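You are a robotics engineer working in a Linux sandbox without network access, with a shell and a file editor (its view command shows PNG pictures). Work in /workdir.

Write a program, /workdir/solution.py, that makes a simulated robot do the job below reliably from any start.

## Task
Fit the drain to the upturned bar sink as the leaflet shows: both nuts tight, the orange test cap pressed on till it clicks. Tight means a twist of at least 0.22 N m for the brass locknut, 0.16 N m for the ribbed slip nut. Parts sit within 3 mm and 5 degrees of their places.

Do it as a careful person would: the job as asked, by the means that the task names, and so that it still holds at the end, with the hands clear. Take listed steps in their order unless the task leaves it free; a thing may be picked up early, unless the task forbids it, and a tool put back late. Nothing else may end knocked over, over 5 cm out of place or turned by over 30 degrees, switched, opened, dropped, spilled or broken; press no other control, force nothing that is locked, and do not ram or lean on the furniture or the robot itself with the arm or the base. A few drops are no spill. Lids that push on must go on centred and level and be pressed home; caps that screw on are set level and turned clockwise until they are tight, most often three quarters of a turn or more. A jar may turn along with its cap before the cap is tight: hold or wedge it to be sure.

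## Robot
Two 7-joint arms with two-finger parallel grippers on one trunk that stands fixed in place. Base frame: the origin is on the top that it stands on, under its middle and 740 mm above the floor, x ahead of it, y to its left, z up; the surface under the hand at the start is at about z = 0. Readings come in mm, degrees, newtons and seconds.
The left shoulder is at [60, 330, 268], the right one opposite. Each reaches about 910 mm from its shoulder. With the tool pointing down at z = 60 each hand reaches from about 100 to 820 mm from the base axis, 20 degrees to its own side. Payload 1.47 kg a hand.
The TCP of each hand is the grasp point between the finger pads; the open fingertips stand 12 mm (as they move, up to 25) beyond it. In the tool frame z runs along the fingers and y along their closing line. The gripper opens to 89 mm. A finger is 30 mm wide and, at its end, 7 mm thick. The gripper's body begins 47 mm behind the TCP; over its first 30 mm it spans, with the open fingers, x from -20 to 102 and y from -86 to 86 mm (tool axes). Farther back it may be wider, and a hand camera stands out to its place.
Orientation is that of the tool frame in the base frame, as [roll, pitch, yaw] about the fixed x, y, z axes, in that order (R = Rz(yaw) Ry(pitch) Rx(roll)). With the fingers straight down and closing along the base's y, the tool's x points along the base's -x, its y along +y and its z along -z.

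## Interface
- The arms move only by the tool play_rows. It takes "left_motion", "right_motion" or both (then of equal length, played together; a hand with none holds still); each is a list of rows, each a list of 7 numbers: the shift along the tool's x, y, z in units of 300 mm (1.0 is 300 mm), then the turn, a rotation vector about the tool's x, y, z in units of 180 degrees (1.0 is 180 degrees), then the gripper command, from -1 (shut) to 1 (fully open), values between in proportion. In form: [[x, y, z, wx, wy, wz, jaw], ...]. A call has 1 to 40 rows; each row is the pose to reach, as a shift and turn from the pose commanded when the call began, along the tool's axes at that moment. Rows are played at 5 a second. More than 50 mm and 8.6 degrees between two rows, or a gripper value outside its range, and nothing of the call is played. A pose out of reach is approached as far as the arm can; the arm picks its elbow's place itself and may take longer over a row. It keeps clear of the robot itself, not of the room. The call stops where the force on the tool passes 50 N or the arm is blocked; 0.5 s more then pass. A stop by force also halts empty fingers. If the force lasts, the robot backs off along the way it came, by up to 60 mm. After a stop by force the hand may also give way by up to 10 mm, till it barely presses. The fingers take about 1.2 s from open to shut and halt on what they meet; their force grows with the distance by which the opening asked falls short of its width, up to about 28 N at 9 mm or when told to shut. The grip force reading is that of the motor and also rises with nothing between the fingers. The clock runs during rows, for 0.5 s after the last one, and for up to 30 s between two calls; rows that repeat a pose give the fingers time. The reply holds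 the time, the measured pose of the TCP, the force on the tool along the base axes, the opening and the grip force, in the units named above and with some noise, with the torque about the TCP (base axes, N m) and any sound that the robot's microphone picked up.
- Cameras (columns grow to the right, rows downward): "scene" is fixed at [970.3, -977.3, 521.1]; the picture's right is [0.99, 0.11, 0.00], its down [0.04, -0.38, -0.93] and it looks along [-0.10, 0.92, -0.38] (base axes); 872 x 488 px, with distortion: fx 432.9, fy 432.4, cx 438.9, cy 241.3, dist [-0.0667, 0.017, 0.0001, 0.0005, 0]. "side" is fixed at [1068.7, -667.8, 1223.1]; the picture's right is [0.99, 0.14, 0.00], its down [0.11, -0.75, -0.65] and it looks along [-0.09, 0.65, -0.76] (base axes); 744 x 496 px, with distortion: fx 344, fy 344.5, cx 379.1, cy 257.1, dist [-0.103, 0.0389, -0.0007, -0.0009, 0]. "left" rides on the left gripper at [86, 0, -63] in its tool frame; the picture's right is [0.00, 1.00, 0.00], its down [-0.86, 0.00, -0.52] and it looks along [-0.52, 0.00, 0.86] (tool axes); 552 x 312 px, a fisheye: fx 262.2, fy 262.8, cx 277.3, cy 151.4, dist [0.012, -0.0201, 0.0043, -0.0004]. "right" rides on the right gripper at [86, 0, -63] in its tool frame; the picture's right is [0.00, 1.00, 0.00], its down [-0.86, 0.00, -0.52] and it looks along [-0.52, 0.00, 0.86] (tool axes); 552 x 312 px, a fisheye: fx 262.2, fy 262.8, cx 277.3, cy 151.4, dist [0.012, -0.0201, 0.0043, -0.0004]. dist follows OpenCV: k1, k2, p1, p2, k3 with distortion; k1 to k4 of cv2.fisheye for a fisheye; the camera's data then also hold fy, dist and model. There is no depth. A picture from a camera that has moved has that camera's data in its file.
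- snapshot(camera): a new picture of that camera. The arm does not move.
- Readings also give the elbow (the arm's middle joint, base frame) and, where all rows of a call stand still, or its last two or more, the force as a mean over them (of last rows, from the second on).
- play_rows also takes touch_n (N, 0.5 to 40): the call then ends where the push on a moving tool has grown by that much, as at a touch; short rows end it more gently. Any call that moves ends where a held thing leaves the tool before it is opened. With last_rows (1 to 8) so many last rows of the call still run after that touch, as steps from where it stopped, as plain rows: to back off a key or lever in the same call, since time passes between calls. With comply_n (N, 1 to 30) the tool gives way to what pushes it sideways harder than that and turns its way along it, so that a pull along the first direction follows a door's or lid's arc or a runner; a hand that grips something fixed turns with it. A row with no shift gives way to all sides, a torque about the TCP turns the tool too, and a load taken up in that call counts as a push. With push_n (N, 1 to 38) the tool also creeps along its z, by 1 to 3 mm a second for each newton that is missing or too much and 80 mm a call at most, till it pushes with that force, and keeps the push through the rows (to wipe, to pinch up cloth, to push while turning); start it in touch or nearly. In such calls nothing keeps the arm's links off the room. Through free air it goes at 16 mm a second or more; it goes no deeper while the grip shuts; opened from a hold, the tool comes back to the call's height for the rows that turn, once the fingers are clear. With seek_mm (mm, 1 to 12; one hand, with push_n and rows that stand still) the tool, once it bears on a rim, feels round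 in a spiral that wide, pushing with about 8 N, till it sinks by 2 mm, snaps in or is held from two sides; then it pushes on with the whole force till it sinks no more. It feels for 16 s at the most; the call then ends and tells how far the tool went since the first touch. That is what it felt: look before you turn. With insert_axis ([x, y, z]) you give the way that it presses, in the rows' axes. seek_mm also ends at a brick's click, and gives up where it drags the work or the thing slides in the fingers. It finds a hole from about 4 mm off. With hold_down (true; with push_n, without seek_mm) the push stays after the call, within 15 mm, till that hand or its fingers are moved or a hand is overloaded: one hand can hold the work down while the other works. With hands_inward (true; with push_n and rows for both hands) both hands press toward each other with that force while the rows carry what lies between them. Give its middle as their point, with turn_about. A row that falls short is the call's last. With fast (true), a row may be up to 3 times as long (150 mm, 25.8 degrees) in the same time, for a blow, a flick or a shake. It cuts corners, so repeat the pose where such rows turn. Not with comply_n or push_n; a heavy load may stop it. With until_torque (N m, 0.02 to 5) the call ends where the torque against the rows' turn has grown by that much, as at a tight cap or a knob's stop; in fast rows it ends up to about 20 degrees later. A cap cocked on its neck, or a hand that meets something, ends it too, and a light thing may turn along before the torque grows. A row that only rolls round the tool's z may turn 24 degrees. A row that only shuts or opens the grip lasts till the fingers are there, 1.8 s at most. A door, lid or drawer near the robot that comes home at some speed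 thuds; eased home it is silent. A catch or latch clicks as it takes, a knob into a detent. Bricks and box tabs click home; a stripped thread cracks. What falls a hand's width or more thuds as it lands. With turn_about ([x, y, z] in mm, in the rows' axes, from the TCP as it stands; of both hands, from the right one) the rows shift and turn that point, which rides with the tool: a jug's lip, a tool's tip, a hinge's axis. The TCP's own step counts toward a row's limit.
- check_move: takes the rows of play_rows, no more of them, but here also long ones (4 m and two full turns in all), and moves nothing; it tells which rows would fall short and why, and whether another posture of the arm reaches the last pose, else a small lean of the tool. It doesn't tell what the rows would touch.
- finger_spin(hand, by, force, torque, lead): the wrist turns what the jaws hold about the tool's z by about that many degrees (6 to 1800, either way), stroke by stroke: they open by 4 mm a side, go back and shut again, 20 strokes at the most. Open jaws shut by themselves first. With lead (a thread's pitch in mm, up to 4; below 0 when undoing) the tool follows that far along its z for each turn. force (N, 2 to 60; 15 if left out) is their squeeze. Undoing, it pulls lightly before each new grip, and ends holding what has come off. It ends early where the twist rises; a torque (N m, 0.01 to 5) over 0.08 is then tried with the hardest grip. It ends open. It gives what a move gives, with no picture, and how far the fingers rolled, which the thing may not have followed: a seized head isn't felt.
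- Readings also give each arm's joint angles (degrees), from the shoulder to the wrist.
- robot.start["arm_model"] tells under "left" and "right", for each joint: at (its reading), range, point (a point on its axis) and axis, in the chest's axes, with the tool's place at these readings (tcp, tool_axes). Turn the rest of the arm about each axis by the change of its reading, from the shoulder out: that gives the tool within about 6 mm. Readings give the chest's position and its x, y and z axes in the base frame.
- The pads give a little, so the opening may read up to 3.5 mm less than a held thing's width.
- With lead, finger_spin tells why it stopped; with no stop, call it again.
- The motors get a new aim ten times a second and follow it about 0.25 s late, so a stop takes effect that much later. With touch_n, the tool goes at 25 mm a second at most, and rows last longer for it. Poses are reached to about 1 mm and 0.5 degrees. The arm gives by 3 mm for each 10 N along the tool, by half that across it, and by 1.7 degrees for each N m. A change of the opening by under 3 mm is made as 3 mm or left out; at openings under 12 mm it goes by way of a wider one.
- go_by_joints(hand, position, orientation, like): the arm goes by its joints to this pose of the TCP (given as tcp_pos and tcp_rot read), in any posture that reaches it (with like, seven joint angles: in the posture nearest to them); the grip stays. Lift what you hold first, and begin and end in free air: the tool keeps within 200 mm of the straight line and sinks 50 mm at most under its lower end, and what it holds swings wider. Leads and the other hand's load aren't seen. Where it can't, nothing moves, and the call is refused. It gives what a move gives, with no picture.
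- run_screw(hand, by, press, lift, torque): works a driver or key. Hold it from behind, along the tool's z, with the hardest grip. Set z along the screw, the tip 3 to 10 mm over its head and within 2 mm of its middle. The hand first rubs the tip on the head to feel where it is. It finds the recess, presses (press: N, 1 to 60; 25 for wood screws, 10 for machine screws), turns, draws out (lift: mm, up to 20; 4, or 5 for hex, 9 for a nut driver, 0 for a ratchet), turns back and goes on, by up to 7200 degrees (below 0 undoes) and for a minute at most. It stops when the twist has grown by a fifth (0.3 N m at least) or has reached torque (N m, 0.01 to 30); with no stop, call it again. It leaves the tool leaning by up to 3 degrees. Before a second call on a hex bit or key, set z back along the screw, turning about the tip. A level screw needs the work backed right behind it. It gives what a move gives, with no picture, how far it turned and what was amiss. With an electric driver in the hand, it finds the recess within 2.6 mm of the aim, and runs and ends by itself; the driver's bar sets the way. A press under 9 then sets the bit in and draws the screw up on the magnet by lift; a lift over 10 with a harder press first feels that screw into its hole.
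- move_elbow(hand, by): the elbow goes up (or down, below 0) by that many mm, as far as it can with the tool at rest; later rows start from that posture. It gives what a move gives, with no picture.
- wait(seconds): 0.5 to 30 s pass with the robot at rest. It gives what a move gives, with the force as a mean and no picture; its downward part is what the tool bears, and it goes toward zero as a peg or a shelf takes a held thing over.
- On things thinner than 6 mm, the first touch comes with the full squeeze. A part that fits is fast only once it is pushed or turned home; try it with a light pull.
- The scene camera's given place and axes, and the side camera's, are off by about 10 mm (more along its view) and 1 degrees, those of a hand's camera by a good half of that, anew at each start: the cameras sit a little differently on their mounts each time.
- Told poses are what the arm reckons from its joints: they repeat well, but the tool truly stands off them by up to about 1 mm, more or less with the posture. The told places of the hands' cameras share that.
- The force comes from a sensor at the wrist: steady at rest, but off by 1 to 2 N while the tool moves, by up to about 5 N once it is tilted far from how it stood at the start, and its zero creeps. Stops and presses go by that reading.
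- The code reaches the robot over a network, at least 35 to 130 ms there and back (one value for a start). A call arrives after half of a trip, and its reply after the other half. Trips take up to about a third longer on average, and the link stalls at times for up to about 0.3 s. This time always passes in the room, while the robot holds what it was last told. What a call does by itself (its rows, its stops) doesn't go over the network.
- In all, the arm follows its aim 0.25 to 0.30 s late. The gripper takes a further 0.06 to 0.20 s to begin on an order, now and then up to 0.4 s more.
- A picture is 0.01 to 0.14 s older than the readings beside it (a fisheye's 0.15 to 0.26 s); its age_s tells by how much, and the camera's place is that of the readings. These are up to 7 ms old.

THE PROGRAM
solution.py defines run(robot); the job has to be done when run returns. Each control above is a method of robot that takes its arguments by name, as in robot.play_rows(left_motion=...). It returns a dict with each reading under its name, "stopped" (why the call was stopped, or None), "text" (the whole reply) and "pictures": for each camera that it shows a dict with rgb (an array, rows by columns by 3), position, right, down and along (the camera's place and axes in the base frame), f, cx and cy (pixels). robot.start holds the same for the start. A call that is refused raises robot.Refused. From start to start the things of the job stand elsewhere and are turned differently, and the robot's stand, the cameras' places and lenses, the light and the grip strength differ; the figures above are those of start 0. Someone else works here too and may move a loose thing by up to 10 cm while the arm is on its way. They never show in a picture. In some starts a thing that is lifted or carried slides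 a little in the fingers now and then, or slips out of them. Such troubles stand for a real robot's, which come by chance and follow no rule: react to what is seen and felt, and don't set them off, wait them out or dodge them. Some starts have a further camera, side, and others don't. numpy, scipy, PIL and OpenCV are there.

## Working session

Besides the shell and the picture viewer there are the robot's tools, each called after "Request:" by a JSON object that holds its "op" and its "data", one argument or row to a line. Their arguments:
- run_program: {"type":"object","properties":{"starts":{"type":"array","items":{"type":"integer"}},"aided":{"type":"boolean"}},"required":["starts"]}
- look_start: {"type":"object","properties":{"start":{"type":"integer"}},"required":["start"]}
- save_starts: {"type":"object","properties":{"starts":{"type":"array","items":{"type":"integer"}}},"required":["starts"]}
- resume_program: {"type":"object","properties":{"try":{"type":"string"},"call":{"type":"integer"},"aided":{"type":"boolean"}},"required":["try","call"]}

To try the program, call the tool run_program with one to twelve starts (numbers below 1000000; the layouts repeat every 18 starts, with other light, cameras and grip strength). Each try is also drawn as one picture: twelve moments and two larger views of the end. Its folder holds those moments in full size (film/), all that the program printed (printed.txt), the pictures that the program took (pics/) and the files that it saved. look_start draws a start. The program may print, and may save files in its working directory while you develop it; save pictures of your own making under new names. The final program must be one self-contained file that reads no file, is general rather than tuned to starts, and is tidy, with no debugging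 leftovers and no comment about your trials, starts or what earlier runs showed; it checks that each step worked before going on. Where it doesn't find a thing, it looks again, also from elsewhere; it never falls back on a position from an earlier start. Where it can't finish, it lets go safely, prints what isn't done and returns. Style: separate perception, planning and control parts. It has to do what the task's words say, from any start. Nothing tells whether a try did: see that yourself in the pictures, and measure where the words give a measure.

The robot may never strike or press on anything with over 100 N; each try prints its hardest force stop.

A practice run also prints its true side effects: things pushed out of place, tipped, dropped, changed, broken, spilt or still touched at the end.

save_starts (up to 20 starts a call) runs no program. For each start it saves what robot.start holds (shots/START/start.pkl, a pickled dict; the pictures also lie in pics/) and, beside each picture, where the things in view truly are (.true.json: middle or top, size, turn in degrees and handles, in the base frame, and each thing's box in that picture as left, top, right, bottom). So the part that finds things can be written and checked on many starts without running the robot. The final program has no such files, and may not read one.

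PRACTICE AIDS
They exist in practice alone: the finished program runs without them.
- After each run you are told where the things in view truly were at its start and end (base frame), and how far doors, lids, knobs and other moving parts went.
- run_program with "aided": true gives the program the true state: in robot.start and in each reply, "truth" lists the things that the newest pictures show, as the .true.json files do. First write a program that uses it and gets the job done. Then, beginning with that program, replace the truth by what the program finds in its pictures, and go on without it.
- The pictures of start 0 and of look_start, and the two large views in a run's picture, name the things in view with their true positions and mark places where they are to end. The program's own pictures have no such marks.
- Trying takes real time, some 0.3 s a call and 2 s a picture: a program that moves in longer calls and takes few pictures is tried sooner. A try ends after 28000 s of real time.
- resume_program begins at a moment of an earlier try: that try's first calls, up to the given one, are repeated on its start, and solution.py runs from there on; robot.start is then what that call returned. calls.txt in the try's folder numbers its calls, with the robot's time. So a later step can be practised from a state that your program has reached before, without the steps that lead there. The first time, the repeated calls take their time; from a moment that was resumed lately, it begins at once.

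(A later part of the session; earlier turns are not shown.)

```bash
cd /workdir && cat src/g_arm.py src/h_mover.py src/i_scout.py
```

```text
class Arm:
    """Control of one arm. It keeps the last readings and the pose that was last commanded."""

    def __init__(self, robot, readings, name):
        self.robot, self.readings, self.name = robot, readings, name
        self.kin = Kinematics(readings, name)
        self.aim, self.asked_opening = self.tool, self.opening
        self.mount = self.wood = None
        self.snaps = 0

    def reading(self, key):
        return np.array(self.readings[f"{self.name}_{key}"], float)

    @property
    def tool(self):
        return Pose(self.reading("tcp_pos"), Rotation.from_euler("xyz", self.reading("tcp_rot"), degrees=True).as_matrix())

    @property
    def posture(self):
        return self.reading("joint angles")

    @property
    def opening(self):
        return float(self.reading("width"))

    @property
    def force(self):
        return self.reading("ft_force")

    def twist_about(self, point):
        """Torque (N m) with which the tool is held back when it turns clockwise about an upright line through the point."""
        return (self.reading("wrist_torque") + np.cross(self.tool.centre - point, self.force) / 1000)[2]

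    def call(self, control, **arguments):
        try:
            reply = getattr(self.robot, control)(**arguments)
        except self.robot.Refused as refusal:
            raise Setback(f"{control} was refused: {refusal}") from refusal
        self.readings.update(reply)
        self.snaps += any(line.startswith("heard") and ("snap" in line or "click" in line) for line in reply["text"].splitlines())
        return reply

    def play(self, poses, **options):
        """Lead the tool through the poses, one a row. Returns why it stopped early, or None."""
        jaw = float(np.clip(self.asked_opening / 44.4 - 1, -1, 1))
        for first in range(0, len(poses), 40):
            steps = [pose.within(self.aim) for pose in poses[first:first + 40]]
            rows = [[*map(float, step.centre / 300), *map(float, turn_between(np.eye(3), step.axes) / 180), jaw] for step in steps]
            reply = self.call("play_rows", **{f"{self.name}_motion": rows}, **options)
            stopped = reply["stopped"] or ("out of reach" if "out of reach" in reply["text"] else None)
            self.aim = self.tool if stopped else poses[first:first + 40][-1]
            if stopped:
                return stopped
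        return None

    def move(self, goal, step=25.0):
        stopped = self.play(poses_between(self.aim, goal, step, 8.0))
        if stopped:
            raise Setback(f"the {self.name} arm was stopped: {stopped}")

    def feel(self, goal, step=1.5, force=3.5):
        """Move slowly towards the goal until something is touched; whether that happened."""
        return self.play(poses_between(self.aim, goal, step, 8.0), touch_n=force) is not None

    def settle(self, goal):
        """Move there, and work off what the arm falls short by."""
        self.move(goal)
        for _ in range(3):
            miss = np.concatenate([goal.centre - self.tool.centre, turn_between(self.tool.axes, goal.axes)])
            if np.linalg.norm(miss[:3]) < 0.35:
                break
            self.move(self.aim.nudged(0.8 * miss))

    def shift(self, offset, step=25.0):
        self.move(Pose(self.aim.centre + offset, self.aim.axes), step)

    def grip(self, opening):
        if opening != self.asked_opening:
            self.asked_opening = opening
            self.play([self.aim])

    def go_by_joints(self, posture):
        goal = self.kin.pose(posture)
        angles = Rotation.from_matrix(goal.axes).as_euler("xyz", degrees=True)
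        stopped = self.call("go_by_joints", hand=self.name, position=goal.centre.tolist(), orientation=angles.tolist(),
                            like=posture.tolist())["stopped"]
        self.aim = self.tool if stopped else goal
        if stopped:
            raise Setback(f"the {self.name} arm was stopped: {stopped}")

    def rest(self, seconds=0.5):
        self.call("wait", seconds=seconds)

    def look(self, screens):
        """A picture from the hand's camera, once the arm is at rest."""
        self.rest()
        view = View(self.robot.snapshot(camera=self.name)["pictures"][self.name], self.tool, self.opening, screens, self.wood)
        return view if self.mount is None else view.remount(self.mount)


class Mover:
    """Carries out plans: whole-arm journeys, and short straight moves that are checked beforehand."""

    def __init__(self, cell, right, left):
        self.cell, self.right, self.left, self.arms = cell, right, left, [right, left]
        self.planner = Planner(cell, self.arms)

    def other(self, arm):
        return self.left if arm is self.right else self.right

    def look(self, arm):
        other = self.other(arm)
        return arm.look(other.kin.blocks(other.posture, 0.0))

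    def start(self, options, arms, leaflet=True, accept=None):
        """Bring one of the arms to the first pose of the best option that works out; returns that plan."""
        for plan in self.planner.choose(options, arms, leaflet, accept)[:4]:
            self.make_room(plan)
            if self.travel(plan.arm, plan.posture) and self.is_clear(plan.arm, plan.option.poses, leaflet):
                return plan
        raise Setback("no safe way there was found")

    def is_clear(self, arm, poses, leaflet=True):
        blocks, posture = self.planner.blocks_for(arm, leaflet), arm.posture[None]
        now = arm.kin.clearance(posture, blocks, fingers=False)[0]
        return self.planner.gaps_along(arm, posture, [arm.tool, *poses], blocks)[0] > min(6.0, now - 2.0)

    def move_clear(self, arm, goals):
        """Move straight to the first of the goals that the arm has room for, if there is one."""
        for goal in goals:
            if self.is_clear(arm, [goal]):
                return arm.move(goal)

    def travel(self, arm, posture):
        """Go by joints along a planned route; it is planned anew where the arm strays from it."""
        for _ in range(3):
            route = self.planner.route(arm, posture)
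            if route is None:
                return False
            if all(self.follow_leg(arm, waypoint) for waypoint in route):
                return True
        return False

    @staticmethod
    def follow_leg(arm, waypoint):
        start = arm.posture
        count = int(np.abs(waypoint - start)[:6].max() / 40) + 1
        for posture in np.linspace(start, waypoint, count + 1)[1:]:
            arm.go_by_joints(posture)
            if np.abs(arm.posture - posture).max() > 12:
                return False
        return True

    def make_room(self, plan):
        """Send the other arm away if it is near where this plan leads. The left one stays put until it is unhooked."""
        other = self.other(plan.arm)
        if other is self.left and not self.cell.unhooked:
            return
        blocks = other.kin.blocks(other.posture)
        near = min(np.linalg.norm(pose.centre - other.tool.centre) for pose in plan.option.poses) < 250
        way = plan.arm.kin.clearance(joint_line(plan.arm.posture, plan.posture), blocks).min()
        if near or way < 35 or self.planner.gaps_along(plan.arm, plan.posture[None], plan.option.poses, blocks)[0] < 35:
            self.park(other, plan.arm.kin.blocks(plan.posture))

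    def park(self, arm, keep_off=()):
        """Put an arm away to its own side."""
        side = np.sign(arm.kin.shoulder[1])
        options = [Option(0.2 * abs(angle - 30), [Pose(at_height(arm.kin.shoulder + reach * heading(side * angle), 300), pointing_down(side * angle))])
                   for angle, reach in itertools.product((30, 10, 50, -10, -25), (480, 560))]
        return any(self.travel(arm, plan.posture) for plan in self.planner.choose(options, [arm], keep_off=keep_off)[:3])

    def withdraw(self, arm):
        """Take the hand out from among the things into free air."""
        blocks = self.cell.air_blocks()
        for _ in range(8):
            if arm.kin.clearance(arm.posture[None], blocks)[0] <= 12:
                self.move_clear(arm, [arm.aim.raised(30), arm.aim.drawn_back(30)])

    def unhook(self):
        """Bring the left elbow round the rod. Its shoulder would sweep the leaflet, so the right hand holds that aside."""
        cell, left = self.cell, self.left
        if is_hooked(cell, left.kin, left.posture):
            route, home = unhooking(left.posture), cell.leaflet
            shift = leaflet_shift(cell, left.kin, route)
            if shift.any():
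                self.pinch_leaflet(shift)
                self.slide_leaflet(shift)
            try:
                for posture in widen(left.kin, route, self.planner.blocks_for(left) + cell.air_blocks())[2::2]:
                    left.go_by_joints(posture)
            finally:
                if shift.any():
                    self.slide_leaflet(home.centre - cell.leaflet.centre)
                    self.right.grip(PINCH_OPENING)
                    self.right.move(self.right.aim.drawn_back(90))
        cell.unhooked = True
        cell.rail_passed = left.kin.clearance(left.posture[None], [cell.rail(300.0)])[0] > 20

    def pinch_leaflet(self, shift):
        right = self.right
        poses = self.start(pinch_options(self.cell.leaflet, shift), [right], leaflet=False).option.poses
        right.grip(PINCH_OPENING)
        if right.feel(poses[1], step=5.0, force=5.0):
            right.move(poses[0])
            raise Setback("the fingers did not get round the leaflet's edge")
        right.grip(0.0)

    def slide_leaflet(self, shift):
        self.right.shift(shift, step=8.0)
        self.cell.leaflet = Pose(self.cell.leaflet.centre + shift, self.cell.leaflet.axes)


class Scout:
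    """Takes the hand cameras to where they see things, and keeps the cell up to date."""
    OVERVIEWS = (((400, 0, 0), 90), ((480, -20, 0), 0), ((480, -150, 0), 45), ((480, 100, 0), 30))
    SPIGOT_VIEWS = ((300, 0, 24), (190, -70, 0), (190, 20, 0), (190, 110, 12))
    SEARCH_SPOTS = ((0, 330), (0, -300), (-130, 430), (130, 430), (130, 200), (-130, 220), (130, -200), (-130, -200), (130, 0), (-130, 0))
    SEEN, STACK_SEEN, SEATED, BOARD_SEEN = 1.0, 0.3, 1.0, 0.5

    def __init__(self, mover):
        self.mover, self.cell = mover, mover.cell

    def view_of(self, arms, target, distance, yaw, lean, freedom=30):
        arm = self.mover.start(view_options(target, distance, yaw, lean, freedom), arms).arm
        arm.grip(0.0)
        return self.mover.look(arm)

    def survey(self):
        """Find sink, leaflet, bench and parts with the right hand, which is free from the start."""
        cell, right, views = self.cell, self.mover.right, []
        for target, yaw in self.OVERVIEWS:
            views.append(self.view_of([right], vec(*target), 640, yaw, 31, 15))
            if len(views) > 1:
                (sink, sink_score), (leaflet, leaflet_score) = find_sink(views, vec(450, 0, 0)), find_leaflet(views)
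                if sink_score > 0.3 and leaflet_score > 0.25:
                    break
        else:
            raise Setback("the sink and the leaflet were not both found")
        cell.sink, cell.leaflet = sink, leaflet
        close = self.calibrate(right, views)
        cell.leaflet = fit(LEAFLET, find_leaflet(views)[0], views + close, LEVEL_SLACK)
        cell.bench = find_bench(views + close, cell.leaflet)[0]
        self.spot_board(views + close[:1], cell.sink.centre + cell.bench.axes @ vec(0, 330, 0))
        self.spot_parts(views[-1])
        self.spot_parts(close[0])

    def calibrate(self, arm, earlier=()):
        """Find how the camera sits on its hand from views of the bare spigot; returns those views."""
        side, views = -np.sign(arm.kin.shoulder[1]), []
        for distance, yaw, lean in self.SPIGOT_VIEWS:
            views.append(self.view_of([arm], self.cell.sink.centre, distance, side * yaw, lean, 60))
        mount, sink = calibrate([*earlier, *views], self.cell.sink)
        if np.median([Outline(SPIGOT, sink, view).agreement() for view in views]) < self.STACK_SEEN:
            raise Setback("the spigot was not found")
        arm.mount, arm.wood, self.cell.sink = mount, views[0].wood, sink
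        return views

    def spot_board(self, views, middle):
        pose, score = find_board(views, middle)
        if score > self.BOARD_SEEN:
            self.cell.board = pose

    def spot_parts(self, view, any_way=False):
        """Note the parts that the view shows among those whose place is not known; each spot holds one part."""
        cell = self.cell
        wanted = [part for part in PARTS if part not in cell.loose and part not in cell.fitted]
        found = [(sighting, part) for part in wanted for sighting in sight_loose(part, view, cell, any_way)]
        for sighting, part in sorted(found, key=lambda pair: -pair[0].score):
            free = all(gap_xy(sighting.pose.centre, pose.centre) > 30 for pose in cell.loose.values())
            if sighting.score > self.SEEN and free and part not in cell.loose:
                cell.loose[part] = sighting.pose

    def search(self, part, last_seen):
        """Look for a part where it was last seen, on the spigot, and then all over the bench."""
        cell = self.cell
        spots = [at_height(cell.sink.centre, 0) + cell.bench.axes @ vec(x, y, 0) for x, y in self.SEARCH_SPOTS]
        spots = spots if last_seen is None else [at_height(last_seen, 0)] + sorted(spots, key=lambda spot: gap_xy(spot, last_seen))
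        for spot in spots:
            try:
                view = self.view_of(self.mover.arms, spot, 400, 0, 24, 180)
            except Setback:
                continue
            self.spot_board([view], spot)
            self.spot_parts(view)
            if part not in cell.loose:
                self.spot_parts(view, any_way=True)
            if part in cell.loose:
                return
        raise Setback(f"the {part.name} was not found")

    def look_closer(self, arm, part, views):
        """Add a view of a loose part, and correct its pose. Views from before it was moved are dropped."""
        cell, view = self.cell, self.mover.look(arm)
        before = cell.loose.pop(part)
        sighting = sight_again(part, view, before)
        if sighting.score < self.SEEN:
            self.spot_parts(view)
            raise Setback(f"the {part.name} is no longer where it was")
        views[:] = [*views, view] if gap_xy(sighting.pose.centre, before.centre) < 5 else [view]
        cell.loose[part] = pose = refine(part, sighting.pose, views)
        if any(block.distance(pose.centre) < 60 for block in cell.board_blocks()):
            cell.board = fit(BOARD, cell.board, views, (1, 1, 0.01, 0.01, 0.01, 0.3), [(part.shape, pose)])

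    def check_stack(self, view, others=()):
        """Correct the sink's place from a view of the stack."""
        sighting = sight_stack(view, self.cell, others)
        if sighting.score < self.STACK_SEEN:
            raise Setback("the sink is no longer where it was")
        self.cell.move_sink(sighting.pose)

    def check_on_stack(self, view, part, height):
        """Note how the part sits on the spigot, where it is expected at that height."""
        cell = self.cell
        cell.centre_on_stack(part, height)
        self.check_stack(view)
        sighting = sight_on_stack(part, view, cell, cell.fitted[part])
        if sighting.score < self.SEATED:
            del cell.fitted[part]
            raise Setback(f"the {part.name} is not seen on the spigot")
        cell.fitted[part] = sighting.pose
        if cell.rests_well(part) and abs(sighting.pose.centre[2] - height) < 2.8:
            cell.centre_on_stack(part, height)
```

```bash
cd /workdir && cat src/j_fitter.py src/k_job.py
```

```text
@dataclass
class Grasp:
    part: Part
    arm: Arm
    held: Pose    # the part in the tool frame
    origin: Pose  # the tool when it took the part
    width: float


class Fitter:
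    """The handwork: taking, placing, screwing down and pressing on."""
    PROBES = [np.zeros(3)] + [radius * heading(angle + turned) for radius, turned in ((1.25, 0), (2.15, 30), (2.6, 0))
                              for angle in (0, 180, 60, 240, 120, 300)]
    SNUG, MOST_TURNS, HARDEST_PRESS = 0.15, 6.0, 44.0

    def __init__(self, mover, scout):
        self.mover, self.scout, self.cell = mover, scout, mover.cell
        self.grasp = None
        self.failed_grasps, self.placeable, self.last_seen = [], {}, {}

    def take(self, part):
        cell, views = self.cell, []
        self.last_seen[part] = cell.loose[part].centre
        across = bearing(cell.bench.axes[:, 0]) if self.on_rails(part) else None
        arm = self.go_to_part(part, across).arm
        arm.grip(part.width + PRE_OPEN)
        for _ in range(6):
            self.scout.look_closer(arm, part, views)
            across = rail_bearing(views[0], cell.loose[part]) - 90 if self.on_rails(part) else None
            option = self.nearby_grasp(arm, part, across)
            if option is None:
                arm, views = self.go_to_part(part, across).arm, []
                arm.grip(part.width + PRE_OPEN)
                continue
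            was_near = np.linalg.norm(option.poses[1].centre - arm.tool.centre) < 8
            arm.settle(option.poses[1])
            if was_near:
                return self.close_on(arm, part, option)
        raise Setback(f"the {part.name} is not seen in the same place twice")

    def on_rails(self, part):
        return part in RINGS and abs(part.shape.lowest(self.cell.loose[part]) - RAIL_TOP) < 5

    def can_place(self, arm, part, held):
        """Whether the arm could bring the part to the spigot, held like that."""
        key = arm.name, part, round(bearing(held.axis[[0, 2]]) / 6)
        if key not in self.placeable:
            self.placeable[key] = bool(self.mover.planner.choose(place_options(self.cell, part, held), [arm]))
        return self.placeable[key]

    def leads_on(self, arm, part, option):
        """Whether a grasp is of use: the part can go on the spigot from it, or it is the tube that has to be turned first."""
        held = self.cell.loose[part].within(option.poses[-1])
        return 180 - held.tilt > STEEPEST_SLANT or self.can_place(arm, part, held)

    def go_to_part(self, part, across):
        if self.cell.loose[part].tilt > (120 if part is TAILPIECE else 60):
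            raise Setback(f"the {part.name} lies the wrong way up")
        options = grasp_options(self.cell, part, across, self.failed_grasps)
        return self.mover.start(options, self.mover.arms, accept=lambda arm, option: self.leads_on(arm, part, option))

    def nearby_grasp(self, arm, part, across):
        """The best grasp that a short straight move leads to, or None."""
        options, tool = grasp_options(self.cell, part, across, self.failed_grasps), arm.tool
        turns = [np.linalg.norm(turn_between(tool.axes, option.poses[1].axes)) for option in options]
        near = [(option.cost + 0.8 * angle, option) for option, angle in zip(options, turns)
                if angle < 35 and np.linalg.norm(np.cross(option.poses[1].centre - tool.centre, tool.axis)) < 45]
        for _, option in sorted(near, key=lambda pair: pair[0]):
            if self.mover.is_clear(arm, option.poses[1:]) and self.leads_on(arm, part, option):
                return option
        return None

    def close_on(self, arm, part, option):
        """Go down round the part, grip it, lift it and see that it has come along."""
        pose, above, goal = self.cell.loose[part], arm.aim, option.poses[2]
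        self.failed_grasps.append(goal)
        if arm.feel(goal.within(option.poses[1]).carried_by(above), step=3.0, force=4.0):
            arm.move(arm.aim.drawn_back(0.5))
            if (goal.centre - arm.tool.centre) @ goal.axis > option.scope + 1.0:
                arm.move(above)
                raise Setback(f"a finger met something beside the {part.name}")
        held = pose.within(arm.tool)
        if part.squeeze:
            held = Pose(held.centre, frame_on(held.axis))
        arm.grip(part.squeeze)
        if not part.squeeze and abs(arm.opening - part.width) > 3.5:
            arm.grip(part.width + PRE_OPEN)
            arm.move(above)
            raise Setback(f"the fingers did not close on the {part.name}")
        self.grasp = Grasp(part, arm, Pose(held.centre * vec(1, 0, 1), held.axes), arm.tool, arm.opening)
        del self.cell.loose[part]
        on_stack = gap_xy(pose.centre, self.cell.sink.centre) < 12
        arm.move(arm.aim.raised(max(25, on_stack * (self.cell.stack_top() + 10 - part.shape.lowest(pose)))), step=8.0)
        arm.move(arm.aim.drawn_back(50))
        self.check_held(self.mover.look(arm))
        self.failed_grasps.pop()

    def check_held(self, view):
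        """See that the part is still between the fingers, and how. One that has gone is looked for below the hand first."""
        grasp = self.grasp
        sighting = sight_held(grasp.part, view, grasp.held)
        seen = sighting.score > self.scout.SEATED
        if grasp.arm.opening < grasp.width - 6 or (grasp.part.squeeze and not seen):
            self.grasp, self.last_seen[grasp.part] = None, view.tool.centre
            raise Setback(f"the {grasp.part.name} is not in the hand")
        if seen:
            grasp.held = sighting.pose

    def check_still_held(self):
        if self.grasp:
            self.check_held(self.mover.look(self.grasp.arm))

    def is_awkward(self):
        return 180 - self.grasp.held.tilt > STEEPEST_SLANT

    def turn_tube(self):
        """Lay the tube down again, turned so that it can be taken at a slant and stood on the spigot."""
        grasp = self.grasp

        def can_be_taken(arm, option):
            cell = replace(self.cell, loose={**self.cell.loose, TAILPIECE: grasp.held.carried_by(option.poses[-1])})
            options = [option for option in grasp_options(cell, TAILPIECE) if option.cost < 8]
            return any(plan.cost < 30 for plan in self.mover.planner.choose(options, [arm]))

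        self.set_down(lay_down_options(self.cell, grasp.held, grasp.origin), can_be_taken)

    def put_back(self):
        """Set the held part down where it was taken."""
        origin = self.grasp.origin
        self.set_down([Option(0.0, [origin.raised(25).drawn_back(70), origin.raised(25), origin])])

    def set_down(self, options, accept=None):
        grasp, arm = self.grasp, self.grasp.arm
        above, near, down = self.mover.start(options, [arm], accept=accept).option.poses
        arm.move(near)
        arm.feel(down.raised(-4))
        self.cell.loose[grasp.part] = grasp.held.carried_by(arm.tool)
        self.release(arm)
        arm.move(arm.aim.drawn_back(70))

    def release(self, arm):
        arm.grip(self.grasp.part.width + PRE_OPEN)
        self.grasp = None

    def place(self):
        """Lower the held part onto the stack, let it go there and see how it rests."""
        cell, grasp = self.cell, self.grasp
        part, arm = grasp.part, grasp.arm
        self.mover.start(place_options(cell, part, grasp.held), [arm])
        view = self.mover.look(arm)
        self.check_held(view)
        hiding = [(part.held_shape, grasp.held.carried_by(view.tool))]
        self.scout.check_stack(view, hiding)
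        target = cell.sink.centre
        if TAILPIECE in cell.fitted:
            tube = cell.fitted[TAILPIECE]
            tube = fit(TAILPIECE.shape, tube, [view], (1.5, 1.5, 0.1, 1, 1, 0.1), hiding + [item for item in cell.stack() if item[1] is not tube])
            target = tube.place(vec(0, 0, TAILPIECE.shape.high))
        over, near, down = lowering(cell, part, grasp.held, target, bearing(arm.tool.axes[:, 1]) + 90)
        if not self.mover.is_clear(arm, [over, near, down]):
            raise Setback(f"the {part.name} cannot be lowered as it is held")
        arm.move(over)
        arm.settle(near)
        if not self.lower(arm, down.within(near).carried_by(arm.aim)):
            arm.move(over)
            raise Setback(f"the {part.name} did not go on")
        cell.fitted[part] = grasp.held.carried_by(arm.tool)
        self.last_seen[part] = cell.sink.centre
        self.release(arm)
        back = max(cell.stack_top() + 75 - arm.aim.centre[2], 40)
        self.mover.move_clear(arm, [arm.aim.drawn_back(back), arm.aim.raised(back)])
        self.scout.check_on_stack(self.mover.look(arm), part, part.rest)

    def tamp(self, part):
        """Push a ring that is hung up on the spigot down with the fingertips."""
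        plan = self.mover.start(tamp_options(self.cell, part), self.mover.arms)
        arm, (above, near, down) = plan.arm, plan.option.poses
        arm.grip(TAMP_OPENING)
        arm.settle(near)
        arm.feel(down.within(near).carried_by(arm.aim), step=2.5, force=8.0)
        arm.move(above)
        arm.grip(part.width + PRE_OPEN)
        self.scout.check_on_stack(self.mover.look(arm), part, part.rest)

    def lower(self, arm, goal):
        """Feel the part down; where it bears on a rim, try again a little to the side."""
        part, held = self.grasp.part, self.grasp.held
        for offset in self.PROBES:
            aside = Pose(goal.centre + turn(UP, bearing(goal.axes[:, 1]) + 90) @ offset, goal.axes)
            arm.move(Pose(at_height(aside.centre, arm.aim.centre[2]), goal.axes))
            arm.feel(aside)
            if held.carried_by(arm.tool).centre[2] < part.release[1]:
                return True
            arm.move(arm.aim.raised(3.0))
        return False

    def screw_down(self, part):
        """Turn a nut that rests on its thread stroke by stroke until it is tight; whether it is then seen on its seat."""
        thread, nut = THREADS[part], at_height(self.cell.sink.centre, self.cell.fitted[part].centre[2])
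        plan = self.mover.start(wrench_options(part, Pose(nut, self.cell.fitted[part].axes)), self.mover.arms)
        arm, (far, near, first), stroke = plan.arm, plan.option.poses[:3], plan.option.scope
        arm.grip(part.width + 11)
        self.scout.check_stack(self.mover.look(arm))
        nut = at_height(self.cell.sink.centre, nut[2])
        wrench = Wrench(arm, part, nut, bearing(first.axes[:, 1]) + 90)
        arm.settle(wrench.pose().drawn_back(55))
        if not wrench.engage():
            arm.move(near)
            raise Setback(f"the fingers did not get round the {part.name}")
        tight = False
        while not tight and wrench.turned < 360 * self.MOST_TURNS:
            wrench.grip()
            tight = wrench.turn_to(stroke, until=self.SNUG) and wrench.tighten(stroke + STROKE_RESERVE)
            wrench.let_go()
            self.cell.fitted[part] = Pose(wrench.nut, turn(UP, wrench.yaw - wrench.angle + 22.5))
            wrench.go_back()
        arm.move(wrench.pose().drawn_back(55))
        self.scout.check_on_stack(self.mover.look(arm), part, part.seat)
        arm.move(far)
        return tight and self.cell.is_seated(part)

    def press_cap(self, snaps_before):
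        """Press the cap home with the shut fingertips, harder and harder until it is heard to snap."""
        top = self.cell.fitted[CAP].place(vec(0, 0, CAP.shape.high))
        plan = self.mover.start(press_options(top), self.mover.arms)
        arm, (high, near, deep) = plan.arm, plan.option.poses
        arm.grip(0.0)
        arm.settle(near)
        idle = arm.force[2]
        arm.feel(near.raised(-12))
        for _ in range(14):
            push = arm.force[2] - idle
            if push > self.HARDEST_PRESS or (self.snaps() > snaps_before and push > 15):
                break
            if arm.play([arm.aim.raised(-2.0)] * 2):
                break
        arm.move(high)
        arm.grip(60.0)
        self.scout.check_on_stack(self.mover.look(arm), CAP, CAP.seat)
        return self.cell.is_seated(CAP) and self.snaps() > snaps_before

    def snaps(self):
        return sum(arm.snaps for arm in self.mover.arms)


class Wrench:
    """A hand used as a wrench on a nut. `angle` counts clockwise from where a stroke begins."""
    LAST_PACE, CREEP = 6.0, 1.5

    def __init__(self, arm, part, nut, yaw):
        self.arm, self.part, self.thread = arm, part, THREADS[part]
        self.nut, self.yaw, self.angle, self.turned = nut, yaw, 0.0, 0.0
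        self.idle = 0.0

    def pose(self, angle=0.0, sunk=0.0):
        return wrench_pose(self.part, self.nut - sunk * UP, self.yaw - angle)

    def engage(self):
        self.arm.feel(self.pose(), step=3.0, force=5.0)
        return np.linalg.norm(self.arm.tool.centre - self.pose().centre) < 4

    def grip(self):
        self.idle = self.arm.twist_about(self.nut)
        self.arm.grip(0.0)
        if abs(self.arm.opening - self.part.width) > 5:
            self.let_go()
            raise Setback(f"the fingers did not close on the {self.part.name}")

    def let_go(self):
        self.arm.grip(self.part.width + 11)

    def sinking(self, degrees):
        return min(self.thread.pitch * degrees / 360, self.nut[2] - self.part.seat)

    def turn_to(self, end, until):
        """Turn the nut on, following its thread; whether the twist rose by `until` before the end."""
        start = self.angle
        nearly_home = self.nut[2] - self.sinking(end - start) < self.part.seat + 1.5
        angles = np.linspace(start, end, int((end - start) / (self.LAST_PACE if nearly_home else self.thread.pace)) + 2)[1:]
        stopped = self.arm.play([self.pose(angle, self.sinking(angle - start)) for angle in angles], until_torque=until)
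        self.advance(wrap(self.yaw - 90 - bearing(self.arm.tool.axes[:, 1]) - (start + end) / 2) + (start + end) / 2 if stopped else end)
        return stopped is not None

    def advance(self, angle):
        self.nut = self.nut - UP * self.sinking(angle - self.angle)
        self.turned, self.angle = self.turned + angle - self.angle, angle

    def twist(self):
        return self.arm.twist_about(self.nut) - self.idle

    def tighten(self, end):
        """Creep on, leaning on the nut so that the sink stays put; whether the twist wanted was reached and kept."""
        firm_steps = 0
        while self.angle < end - self.CREEP:
            self.arm.play([self.pose(self.angle + self.CREEP, 2.5)])
            self.advance(self.angle + self.CREEP)
            twist = self.twist()
            if twist > self.thread.enough:
                self.arm.rest()
                twist = min(twist, self.twist())
            firm_steps += twist > self.thread.enough
            if twist > self.thread.twist or firm_steps == 4:
                return True
        return False

    def go_back(self):
        """Turn the open hand back to the stroke's start, or to the first of the nut's flats after it."""
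        start = self.angle % 45 if self.part.shape.flats else 0.0
        angles = np.linspace(self.angle, start, int((self.angle - start) / (1.25 * self.thread.pace)) + 2)
        if self.arm.play([self.pose(angle) for angle in angles]):
            raise Setback(f"the open hand caught on the {self.part.name}")
        self.angle = start


class Job:
    """The steps in the leaflet's order; a step that does not work out is tried again from what is then seen."""
    MOST_SETBACKS = 8

    def __init__(self, robot):
        readings = dict(robot.start)
        self.cell = Cell()
        self.mover = Mover(self.cell, Arm(robot, readings, "right"), Arm(robot, readings, "left"))
        self.scout = Scout(self.mover)
        self.fitter = Fitter(self.mover, self.scout)
        self.done = []
        self.snaps_before_cap = 0

    def run(self):
        try:
            self.persist(self.scout.survey)
            self.persist(self.mover.unhook)
            self.persist(lambda: self.scout.spot_parts(self.scout.calibrate(self.mover.left)[0]))
            for part in PARTS:
                self.persist(lambda: self.fit(part))
                print(f"Fitted: {part.name}.")
        except Setback as setback:
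            print(f"Stopped: {setback}. Not done: {', '.join(part.name for part in PARTS if part not in self.done)}.")
        self.clear_hands()

    def persist(self, step):
        for tries_left in range(self.MOST_SETBACKS, -1, -1):
            try:
                return step()
            except Setback as setback:
                if not tries_left:
                    raise
                print(f"Setback: {setback}.")
                for arm in self.mover.arms:
                    self.mover.withdraw(arm)

    def fetch(self, part):
        cell, fitter = self.cell, self.fitter
        fitter.check_still_held()
        for _ in range(3):
            if fitter.grasp is None:
                if part not in cell.loose:
                    self.scout.search(part, fitter.last_seen.get(part))
                fitter.take(part)
            if not fitter.is_awkward():
                return
            fitter.turn_tube()
        raise Setback(f"the {part.name} cannot be taken in a way that suits the spigot")

    def fit(self, part):
        cell, fitter = self.cell, self.fitter
        if part not in cell.fitted:
            self.fetch(part)
            self.snaps_before_cap = fitter.snaps()
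            fitter.place()
        if part in RINGS and not cell.rests_well(part):
            fitter.tamp(part)
        if not cell.rests_well(part):
            if part not in RINGS:
                cell.loose[part] = cell.fitted.pop(part)
            raise Setback(f"the {part.name} is hung up")
        if part in THREADS and not fitter.screw_down(part):
            raise Setback(f"the {part.name} is not tight on its seat")
        if part is CAP and not fitter.press_cap(self.snaps_before_cap):
            raise Setback("the cap did not snap on")
        self.done.append(part)

    def clear_hands(self):
        try:
            if self.fitter.grasp:
                self.fitter.put_back()
            for arm in self.mover.arms:
                self.mover.withdraw(arm)
                if self.cell.unhooked:
                    self.mover.park(arm)
        except Setback as setback:
            print(f"The hands could not be put away: {setback}.")


def run(robot):
    Job(robot).run()
```

```bash
cd /workdir && sed -n 30,112p src/e_plan.py
```

```text
        return max(pose.centre[2] + shape.high for shape, pose in self.stack())

    def centre_on_stack(self, part, height):
        self.fitted[part] = Pose(at_height(self.sink.centre, height), turn(UP, bearing(self.fitted[part].axes[:, 0])))

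    def rests_well(self, part):
        """Whether the part lies level round the spigot, no higher than it does when let go there."""
        pose = self.fitted[part]
        return part.seat - 2.8 < pose.centre[2] < part.rest + 2.8 and pose.tilt < 6 and gap_xy(pose.centre, self.sink.centre) < 3

    def is_seated(self, part):
        return self.rests_well(part) and self.fitted[part].centre[2] < part.seat + 2.8

    def rail(self, rise=0.0):
        """The rod that stands out from the stud behind the bench; with `rise`, also the air above it."""
        return Block(self.bench.place(vec(-700, -330, 458 + rise / 2)), vec(0, 190, rise / 2), self.bench.axes, 10.0)

    def room_blocks(self):
        blocks = [Block.capsule((-30, 0, 80), (-175, 0, 700), 32)]
        if self.bench is not None:
            stud = Block(self.bench.place(vec(-690, 342, 500)), vec(50, 490, 1000), self.bench.axes)
            lamp = Block(self.bench.place(vec(-1085, -328, 400)), vec(90, 120, 400), self.bench.axes)
            blocks += [self.rail(300.0 * self.rail_passed), stud, lamp]
        return blocks

    def leaflet_blocks(self):
        if self.leaflet is None:
            return [Block(vec(200, 15, 0), vec(100, 285, LEAFLET_HEIGHT + 5))]
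        face, length = leaflet_face(self.leaflet), np.hypot(LEAFLET_FRONT - LEAFLET_BACK, LEAFLET_HEIGHT)
        return [Block(face.place(vec(0, 0, length / 2)), vec(3, LEAFLET_HALF, length / 2), face.axes),
                Block(face.centre, vec(0, LEAFLET_HALF, 0), face.axes, 15.0),
                Block(self.leaflet.place(vec(-35, 0, 50)), vec(60, LEAFLET_HALF, 50), self.leaflet.axes)]

    def bowl(self, margin=0.0):
        half = vec(BOWL_HALF - 20, BOWL_HALF - 20, BOWL_TOP - 20)
        return Block(at_height(self.sink.centre, 0), half, self.sink.axes, 20.0 + margin)

    def screens(self):
        """The big things that hide the bench top."""
        return [self.rim(10), self.bowl(), *self.leaflet_blocks()]

    def solid_blocks(self, leaflet=True):
        """What the arms keep off at all times. The hand works close to bench and bowl, so these are drawn small."""
        work = [] if self.sink is None else [Block(vec(0, 0, -20), vec(2000, 2000, 10)), self.bowl(-10)]
        return self.room_blocks() + work + (self.leaflet_blocks() if leaflet else [])

    def part_blocks(self, but=None):
        pegs = [] if self.board is None else [Block(self.board.place(peg), PEG_HALF, cylinder=True) for peg in PEGS]
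        return pegs + [part.shape.bounds(pose) for part, pose in self.loose.items() if part is not but]

    def board_blocks(self):
        return [] if self.board is None else [Block(self.board.centre, BOARD_HALF, self.board.axes)]

    def rim(self, height):
        return Block(at_height(self.sink.centre, 0), vec(RIM_HALF, RIM_HALF, height), self.sink.axes)

    def is_free(self, points, margin):
        """Whether the points lie on the bare bench top, this far from its edges and from all that stands on it."""
        local = self.bench.local(points)[..., :2]
        on_bench = np.all((local < -3 * margin) & (local > 3 * margin - vec(BENCH_DEPTH, BENCH_WIDTH)))
        blocks = [self.rim(BOWL_TOP), *self.board_blocks(), *self.part_blocks(), *self.leaflet_blocks()]
        return on_bench and all(block.distance(points).min() > margin for block in blocks)

    def move_sink(self, pose):
        self.fitted = {part: at.within(self.sink).carried_by(pose) for part, at in self.fitted.items()}
        self.sink = pose

    def air_blocks(self):
        """What is kept clear of on the way from one place to another."""
        if self.sink is None:
            return [Block(np.zeros(3), vec(2000, 2000, 150))]
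        column = Block.capsule(at_height(self.sink.centre, 0), at_height(self.sink.centre, self.stack_top() - 20), 30)
        return [Block(np.zeros(3), vec(2000, 2000, 45)), self.bowl(15), column] + self.part_blocks()


def hand_gap(tool, opening, blocks):
    """Smallest gap between the hand, with the fingers this far open, and the blocks."""
    centres, radii = finger_balls(opening)
    for a, b, radius in HAND_CAPSULES:
        balls = balls_along(a, b, radius)
        centres, radii = np.vstack([centres, balls]), np.append(radii, [radius] * len(balls))
    return min((block.distance(tool.place(centres)) - radii).min() for block in blocks)
```

```bash
cd /workdir && cat src/c_view.py src/c_workplace.py
```

```text
class View:
    """A picture from a hand: its fisheye lens, the camera's place, and the fingers and arms that hide things in it."""

    def __init__(self, picture, tool, opening, screens=(), wood=None):
        self.image = picture["rgb"].astype(np.float32)
        self.focal = vec(picture["f"], picture.get("fy", picture["f"]))
        self.middle = vec(picture["cx"], picture["cy"])
        self.dist = [*picture["dist"][::-1], 1.0]
        axes = np.column_stack([picture["right"], picture["down"], picture["along"]])
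        self.told = self.frame = Pose(np.array(picture["position"], float), Rotation.from_matrix(axes).as_matrix())
        self.tool, self.opening, self.screens = tool, opening, list(screens)
        smooth = cv2.GaussianBlur(self.image, (0, 0), 0.6)
        self.slope = [cv2.Scharr(smooth, cv2.CV_32F, *order, scale=1 / 32) for order in ((1, 0), (0, 1))]
        self.light = cv2.GaussianBlur(self.image.mean(axis=2), (0, 0), 3)
        self.wood = self.wood_tone() if wood is None else wood

    def remount(self, mount):
        """Correct the told place of the camera by a shift and a turn in its own axes."""
        self.frame = Pose(np.zeros(3)).nudged(mount).carried_by(self.told)
        return self

    def project(self, points):
        local = self.frame.local(points)
        off = np.hypot(local[..., 0], local[..., 1]) + 1e-9
        angle = np.minimum(np.arctan2(off, local[..., 2]), 1.5)
        return local[..., :2] * (angle * np.polyval(self.dist, angle ** 2) / off)[..., None] * self.focal + self.middle

    def ground(self, pixels, height):
        """Where the rays through the pixels meet a level plane; far away for rays that do not."""
        flat = (pixels - self.middle) / self.focal
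        angles = np.linspace(0, 1.4, 100)
        angle = np.interp(np.linalg.norm(flat, axis=-1, keepdims=True), angles * np.polyval(self.dist, angles ** 2), angles)
        rays = np.concatenate([unit(flat) * np.sin(angle), np.cos(angle)], axis=-1) @ self.frame.axes.T
        return self.frame.centre + rays * (self.frame.centre[2] - height) / np.maximum(-rays[..., 2:], 0.02)

    def shows(self, points):
        """Whether each point lies in the picture and is not behind a finger or a screen."""
        pixels = self.project(points)
        inside = np.all((pixels > 2) & (pixels < vec(*self.image.shape[1::-1]) - 3), axis=-1)
        inside &= np.linalg.norm(pixels - self.middle, axis=-1) < self.image.shape[1] * 0.5 - 6
        centres, radii = finger_balls(self.opening)
        centres, rays = self.tool.place(centres) - self.frame.centre, points - self.frame.centre
        lengths = np.linalg.norm(rays, axis=-1, keepdims=True)
        ahead = rays / lengths @ centres.T
        along = np.minimum(ahead, lengths)
        inside &= np.all(np.sum(centres ** 2, axis=1) + along * (along - 2 * ahead) > (radii + 1.0) ** 2, axis=-1)
        for screen in self.screens:
            inside &= ~screen.hides(points, self.frame.centre)
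        return inside

    def coarse_pixels(self):
        rows, columns = self.image.shape[:2]
        return np.stack(np.meshgrid(np.arange(1.5, columns, 4), np.arange(1.5, rows, 4)), axis=-1)

    def full_size(self, mask):
        return cv2.resize(mask.astype(np.uint8), self.image.shape[1::-1], interpolation=cv2.INTER_NEAREST) > 0

    @cached_property
    def open_pixels(self):
        """Mask of the pixels that show the room rather than the robot."""
        return self.full_size(ndimage.binary_erosion(self.shows(self.ground(self.coarse_pixels(), 0.0))))

    @cached_property
    def tones(self):
        """For each pixel, in logarithms: redness, yellowness and brightness."""
        red, green, blue = np.moveaxis(np.log(cv2.GaussianBlur(self.image, (0, 0), 0.5) + 8.0), 2, 0)
        return np.dstack([red - green, green - blue, green])

    def wood_tone(self):
        """The tones of the bench top: the commonest among the yellower pixels before the robot."""
        pixels = self.coarse_pixels()
        ground = self.ground(pixels, 0.0)
        near = (np.linalg.norm(ground - vec(420, 0, 0), axis=-1) < 600) & self.shows(ground)
        tones = sample(self.tones, pixels)[near]
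        tone = np.median(tones[tones[:, 1] > np.percentile(tones[:, 1], 65)], axis=0)
        for _ in range(4):
            tone = np.median(tones[np.linalg.norm((tones - tone)[:, :2], axis=1) < 0.1], axis=0)
        return tone

    def edge_strength(self, pixels, normals):
        """Contrast across the given directions; `pixels` has a row of samples for each direction."""
        across = sum(sample(s, pixels) * normals[:, None, i, None] for i, s in enumerate(self.slope))
        return np.linalg.norm(across, axis=-1)


def sample(image, pixels):
    pixels = np.atleast_2d(pixels).astype(np.float32)
    values = cv2.remap(image, pixels.reshape(len(pixels), -1, 2), None, cv2.INTER_LINEAR, borderMode=cv2.BORDER_REPLICATE)
    return values.reshape(pixels.shape[:-1] + image.shape[2:])


class Outline:
    """The edges of a shape as they should appear in a view."""

    def __init__(self, shape, pose, view, others=()):
        points, tangents, outward = shape.edges(pose.local(view.frame.centre))
        seen = unobstructed(pose.place(points), view, others)
        self.view, self.points = view, points[seen]
        self.pixels = view.project(pose.place(self.points))
        along = unit(view.project(pose.place(self.points + 0.1 * tangents[seen])) - self.pixels)
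        self.normals = np.column_stack([along[:, 1], -along[:, 0]])
        self.outer = np.linalg.norm(outward[seen], axis=1) > 0
        out = view.project(pose.place(self.points + 0.1 * outward[seen])) - self.pixels
        self.normals[np.sum(out * self.normals, axis=1) < 0] *= -1

    def nearest_edges(self, reach):
        """Offset (pixels) along each normal to the best edge within reach, and a weight for it."""
        steps = np.arange(-reach - 0.5, reach + 0.6, 0.5)
        strength = self.view.edge_strength(self.pixels[:, None] + self.normals[:, None] * steps[:, None], self.normals)
        left, middle, right = strength[:, :-2], strength[:, 1:-1], strength[:, 2:]
        peaks = middle * (middle >= left) * (middle > right)
        best = np.argmax(np.sqrt(peaks) * np.exp(-(steps[1:-1] / reach) ** 2), axis=1)
        a, b, c, height = (v[np.arange(len(best)), best] for v in (left, middle, right, peaks))
        offsets = steps[1:-1][best] + 0.25 * np.clip((c - a) / np.maximum(2 * b - a - c, 1e-3), -1, 1)
        return offsets, self.saturate(height[:, None], self.pixels[:, None])[:, 0]

    def saturate(self, strength, pixels):
        contrast = (strength / (sample(self.view.light, pixels) + 25.0)) ** 2
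        return contrast / (contrast + 0.05 ** 2)

    def support(self, shifts):
        """Mean edge evidence (0 to 1) for the outline moved by each shift in the picture."""
        pixels = self.pixels[:, None] + shifts
        return self.saturate(self.view.edge_strength(pixels, self.normals), pixels).mean(axis=0)

    def agreement(self):
        """Share of the outline that lies on edges of the picture."""
        offsets, weights = self.nearest_edges(2.0)
        return float(np.mean(weights * np.exp(-(offsets / 0.9) ** 2)))


def unobstructed(points, view, others):
    seen = view.shows(points)
    for shape, pose in others:
        seen &= ~shape.hides(pose.local(points), pose.local(view.frame.centre))
    return seen


MOUNT_SLACK = vec(5, 5, 5, 0.5, 0.5, 0.5)


def fit(shape, pose, views, slack, others=(), axes=np.eye(3), mount=None, reaches=(4, 3, 2, 1.5, 1.5)):
    """The pose that lays the shape's edges on those of the views.

    `slack` is how far each of the six coordinates may stray (mm, degrees, along `axes`). With `mount`,
    the camera's mount is fitted too, and corrected in place.
    """
    slack = np.array([*slack, *(() if mount is None else MOUNT_SLACK)], float)
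    state = np.array([*np.zeros(6), *(() if mount is None else mount)])

    def misses(values):
        moved = pose.nudged(values, axes)
        for view in views if mount is not None else ():
            view.remount(values[6:])
        return np.concatenate([np.sum((o.view.project(moved.place(o.points)) - o.pixels) * o.normals, axis=1) for o in outlines])

    for reach in reaches:
        outlines = [o for o in (Outline(shape, pose.nudged(state, axes), view, others) for view in views) if len(o.points) > 8]
        if not outlines:
            break
        offsets, weights = (np.concatenate(column) for column in zip(*(o.nearest_edges(reach) for o in outlines)))
        jacobian = np.column_stack([misses(state + 0.05 * step) / 0.05 for step in np.eye(len(state))])
        change = np.zeros(len(state))
        for scale in (reach, reach / 2, reach / 3, reach / 4):
            trust = weights / (1 + ((jacobian @ change - offsets) / scale) ** 2) ** 2
            normal = jacobian.T * trust @ jacobian + np.diag(slack ** -2)
            change = np.linalg.solve(normal, jacobian.T @ (trust * offsets) - state / slack ** 2)
        state = state + change
        misses(state)
    if mount is not None:
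        mount[:] = state[6:]
    return pose.nudged(state, axes)


def slide_onto(shape, pose, view, reach, others=()):
    """The pose, moved level by up to `reach` mm, at which the outline finds most edges."""
    outline = Outline(shape, pose, view, others)
    if len(outline.points) < 12:
        return pose
    step = np.linalg.norm(pose.centre - view.frame.centre) / view.focal[0]
    grid = np.arange(-reach, reach + step, step)
    moves = np.array([(x, y, 0) for x in grid for y in grid if np.hypot(x, y) <= reach])
    support = outline.support(view.project(pose.centre + moves) - view.project(pose.centre))
    return Pose(pose.centre + moves[np.argmax(support)], pose.axes)


def ramp(values, zero, one):
    return np.clip((values - zero) / (one - zero), 0.0, 1.0)


def wood_map(view):
    """For each pixel: how much it looks like the bench top (0 to 1), and whether it counts at all."""
    return np.dstack([ramp(view.tones[..., 1] - view.wood[1], -0.11, 0.0), view.open_pixels]).astype(np.float32)


def search_border(sheet, views, middle, spread, yaws, wooden):
    """The level pose at which the sheet's border parts wood from other things best, and how well (0 to 1)."""
    maps, best = [wood_map(view) for view in views], (-np.inf, middle, 0.0)
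    for step, stride in ((20.0, 3), (5.0, 1)):
        grid = best[1] + np.array([(x, y, 0) for x in np.arange(-spread, spread + 1, step) for y in np.arange(-spread, spread + 1, step)])
        pairs = sheet.points[::stride] + vec(-1, 1)[:, None, None] * (0.7 * step + 4) * sheet.outward[::stride]
        best = (-np.inf,)
        for yaw in yaws:
            contrast, count = np.zeros(len(grid)), np.full(len(grid), 0.4 * pairs.shape[1])
            for view, likeness in zip(views, maps):
                values = sample(likeness, view.project(grid[:, None, None] + pairs @ turn(UP, yaw).T))
                counts = values[..., 1].min(axis=1)
                contrast += np.sum((values[:, 0, :, 0] - values[:, 1, :, 0]) * counts, axis=1)
                count += counts.sum(axis=1)
            scores = (1 if wooden else -1) * contrast / count
            best = max(best, (scores.max(), grid[np.argmax(scores)], yaw), key=lambda found: found[0])
        spread, yaws = 30.0, best[2] + (yaws[1] - yaws[0]) * np.arange(-1, 1.1, 0.25)
    return Pose(best[1], turn(UP, best[2])), best[0]


LEVEL_SLACK = (10, 10, 0.01, 0.01, 0.01, 2)


def find_leaflet(views):
    pose, score = search_border(LEAFLET, views, vec(280, 100, 0), 320, np.arange(-70, 71, 6.0), wooden=False)
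    return fit(LEAFLET, pose, views, LEVEL_SLACK), score


def find_bench(views, leaflet):
    """The bench's front left corner; the leaflet stands on it and faces about the same way."""
    middle, yaw = leaflet.place(vec(520, 620, 0)), bearing(leaflet.axes[:, 0])
    pose, score = search_border(BENCH, views, middle, 260, yaw + np.arange(-16, 17, 2.0), wooden=True)
    return fit(BENCH, pose, views, LEVEL_SLACK), score


def find_sink(views, middle):
    pose, score = search_border(SINK_RIM, views, at_height(middle, 0), 260, np.arange(0, 90, 7.5), wooden=False)
    return fit(SINK_RIM, pose, views, LEVEL_SLACK).raised(SPIGOT_TOP), score


def find_board(views, middle, cell_size=2.5, reach=330):
    """The board with the two pegs, by the faint lines that its four sides draw on the wood; and how well (0 to 1)."""
    steps = np.arange(-reach, reach, cell_size)
    grid = np.dstack([*np.meshgrid(middle[0] + steps, middle[1] + steps), np.full((len(steps),) * 2, BOARD_TOP)])
    slopes, seen = [], []
    for view in views:
        light = cv2.GaussianBlur(sample(view.tones, view.project(grid))[..., 2], (0, 0), 0.8)
        slopes.append(np.dstack(np.gradient(light)[::-1]))
        seen.append(sample(view.open_pixels.astype(np.float32), view.project(grid)) > 0.5)
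    best = (-1.0,)
    for yaw in range(0, 180, 3):
        axes, score = turn(UP, yaw), 1.0
        for across in (0, 1):
            contrast = np.square(np.array(slopes) @ axes[:2, across])
            lines = np.sum(seen * contrast / (contrast + 0.02 ** 2), axis=0) / np.maximum(np.sum(seen, axis=0), 1)
            for side in (-1, 1):
                kernel = np.zeros((111, 111), np.float32)
                points = BOARD.points[BOARD.outward[:, across] * side > 0.5] @ axes.T / cell_size + 55.5
                kernel[points[:, 1].astype(int), points[:, 0].astype(int)] = 1 / len(points)
                score = score * np.maximum(cv2.filter2D(lines, -1, kernel, borderType=cv2.BORDER_CONSTANT), 0.0) ** 0.25
        where = np.unravel_index(np.argmax(score), score.shape)
        best = max(best, (score[where], Pose(at_height(grid[where], 0), axes)), key=lambda found: found[0])
    return fit(BOARD, best[1], views, LEVEL_SLACK, reaches=(2, 1.5)), best[0]


def calibrate(views, sink):
    """The correction of a hand camera's mount, and the sink's place, from views of the bare spigot."""
    alone = [fit(SPIGOT, slide_onto(SPIGOT, sink, view, 22), [view], (5, 5, 3, 0.01, 0.01, 0.01)) for view in views]
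    pixels = [view.project(pose.centre) for view, pose in zip(views, alone)]

    def misses(values):
        centre = at_height(values[6:], SPIGOT_TOP)
        seen = [view.remount(values[:6]).project(centre) - pixel for view, pixel in zip(views, pixels)]
        return np.concatenate([*seen, 0.3 * values[:6] / MOUNT_SLACK])

    values = least_squares(misses, np.concatenate([np.zeros(6), sink.centre[:2]]), loss="soft_l1").x
    misses(values)
    mount, sink = values[:6], Pose(at_height(values[6:], SPIGOT_TOP), sink.axes)
    return mount, fit(SPIGOT, sink, views, (5, 5, 0.01, 0.01, 0.01, 0.01), mount=mount)
```

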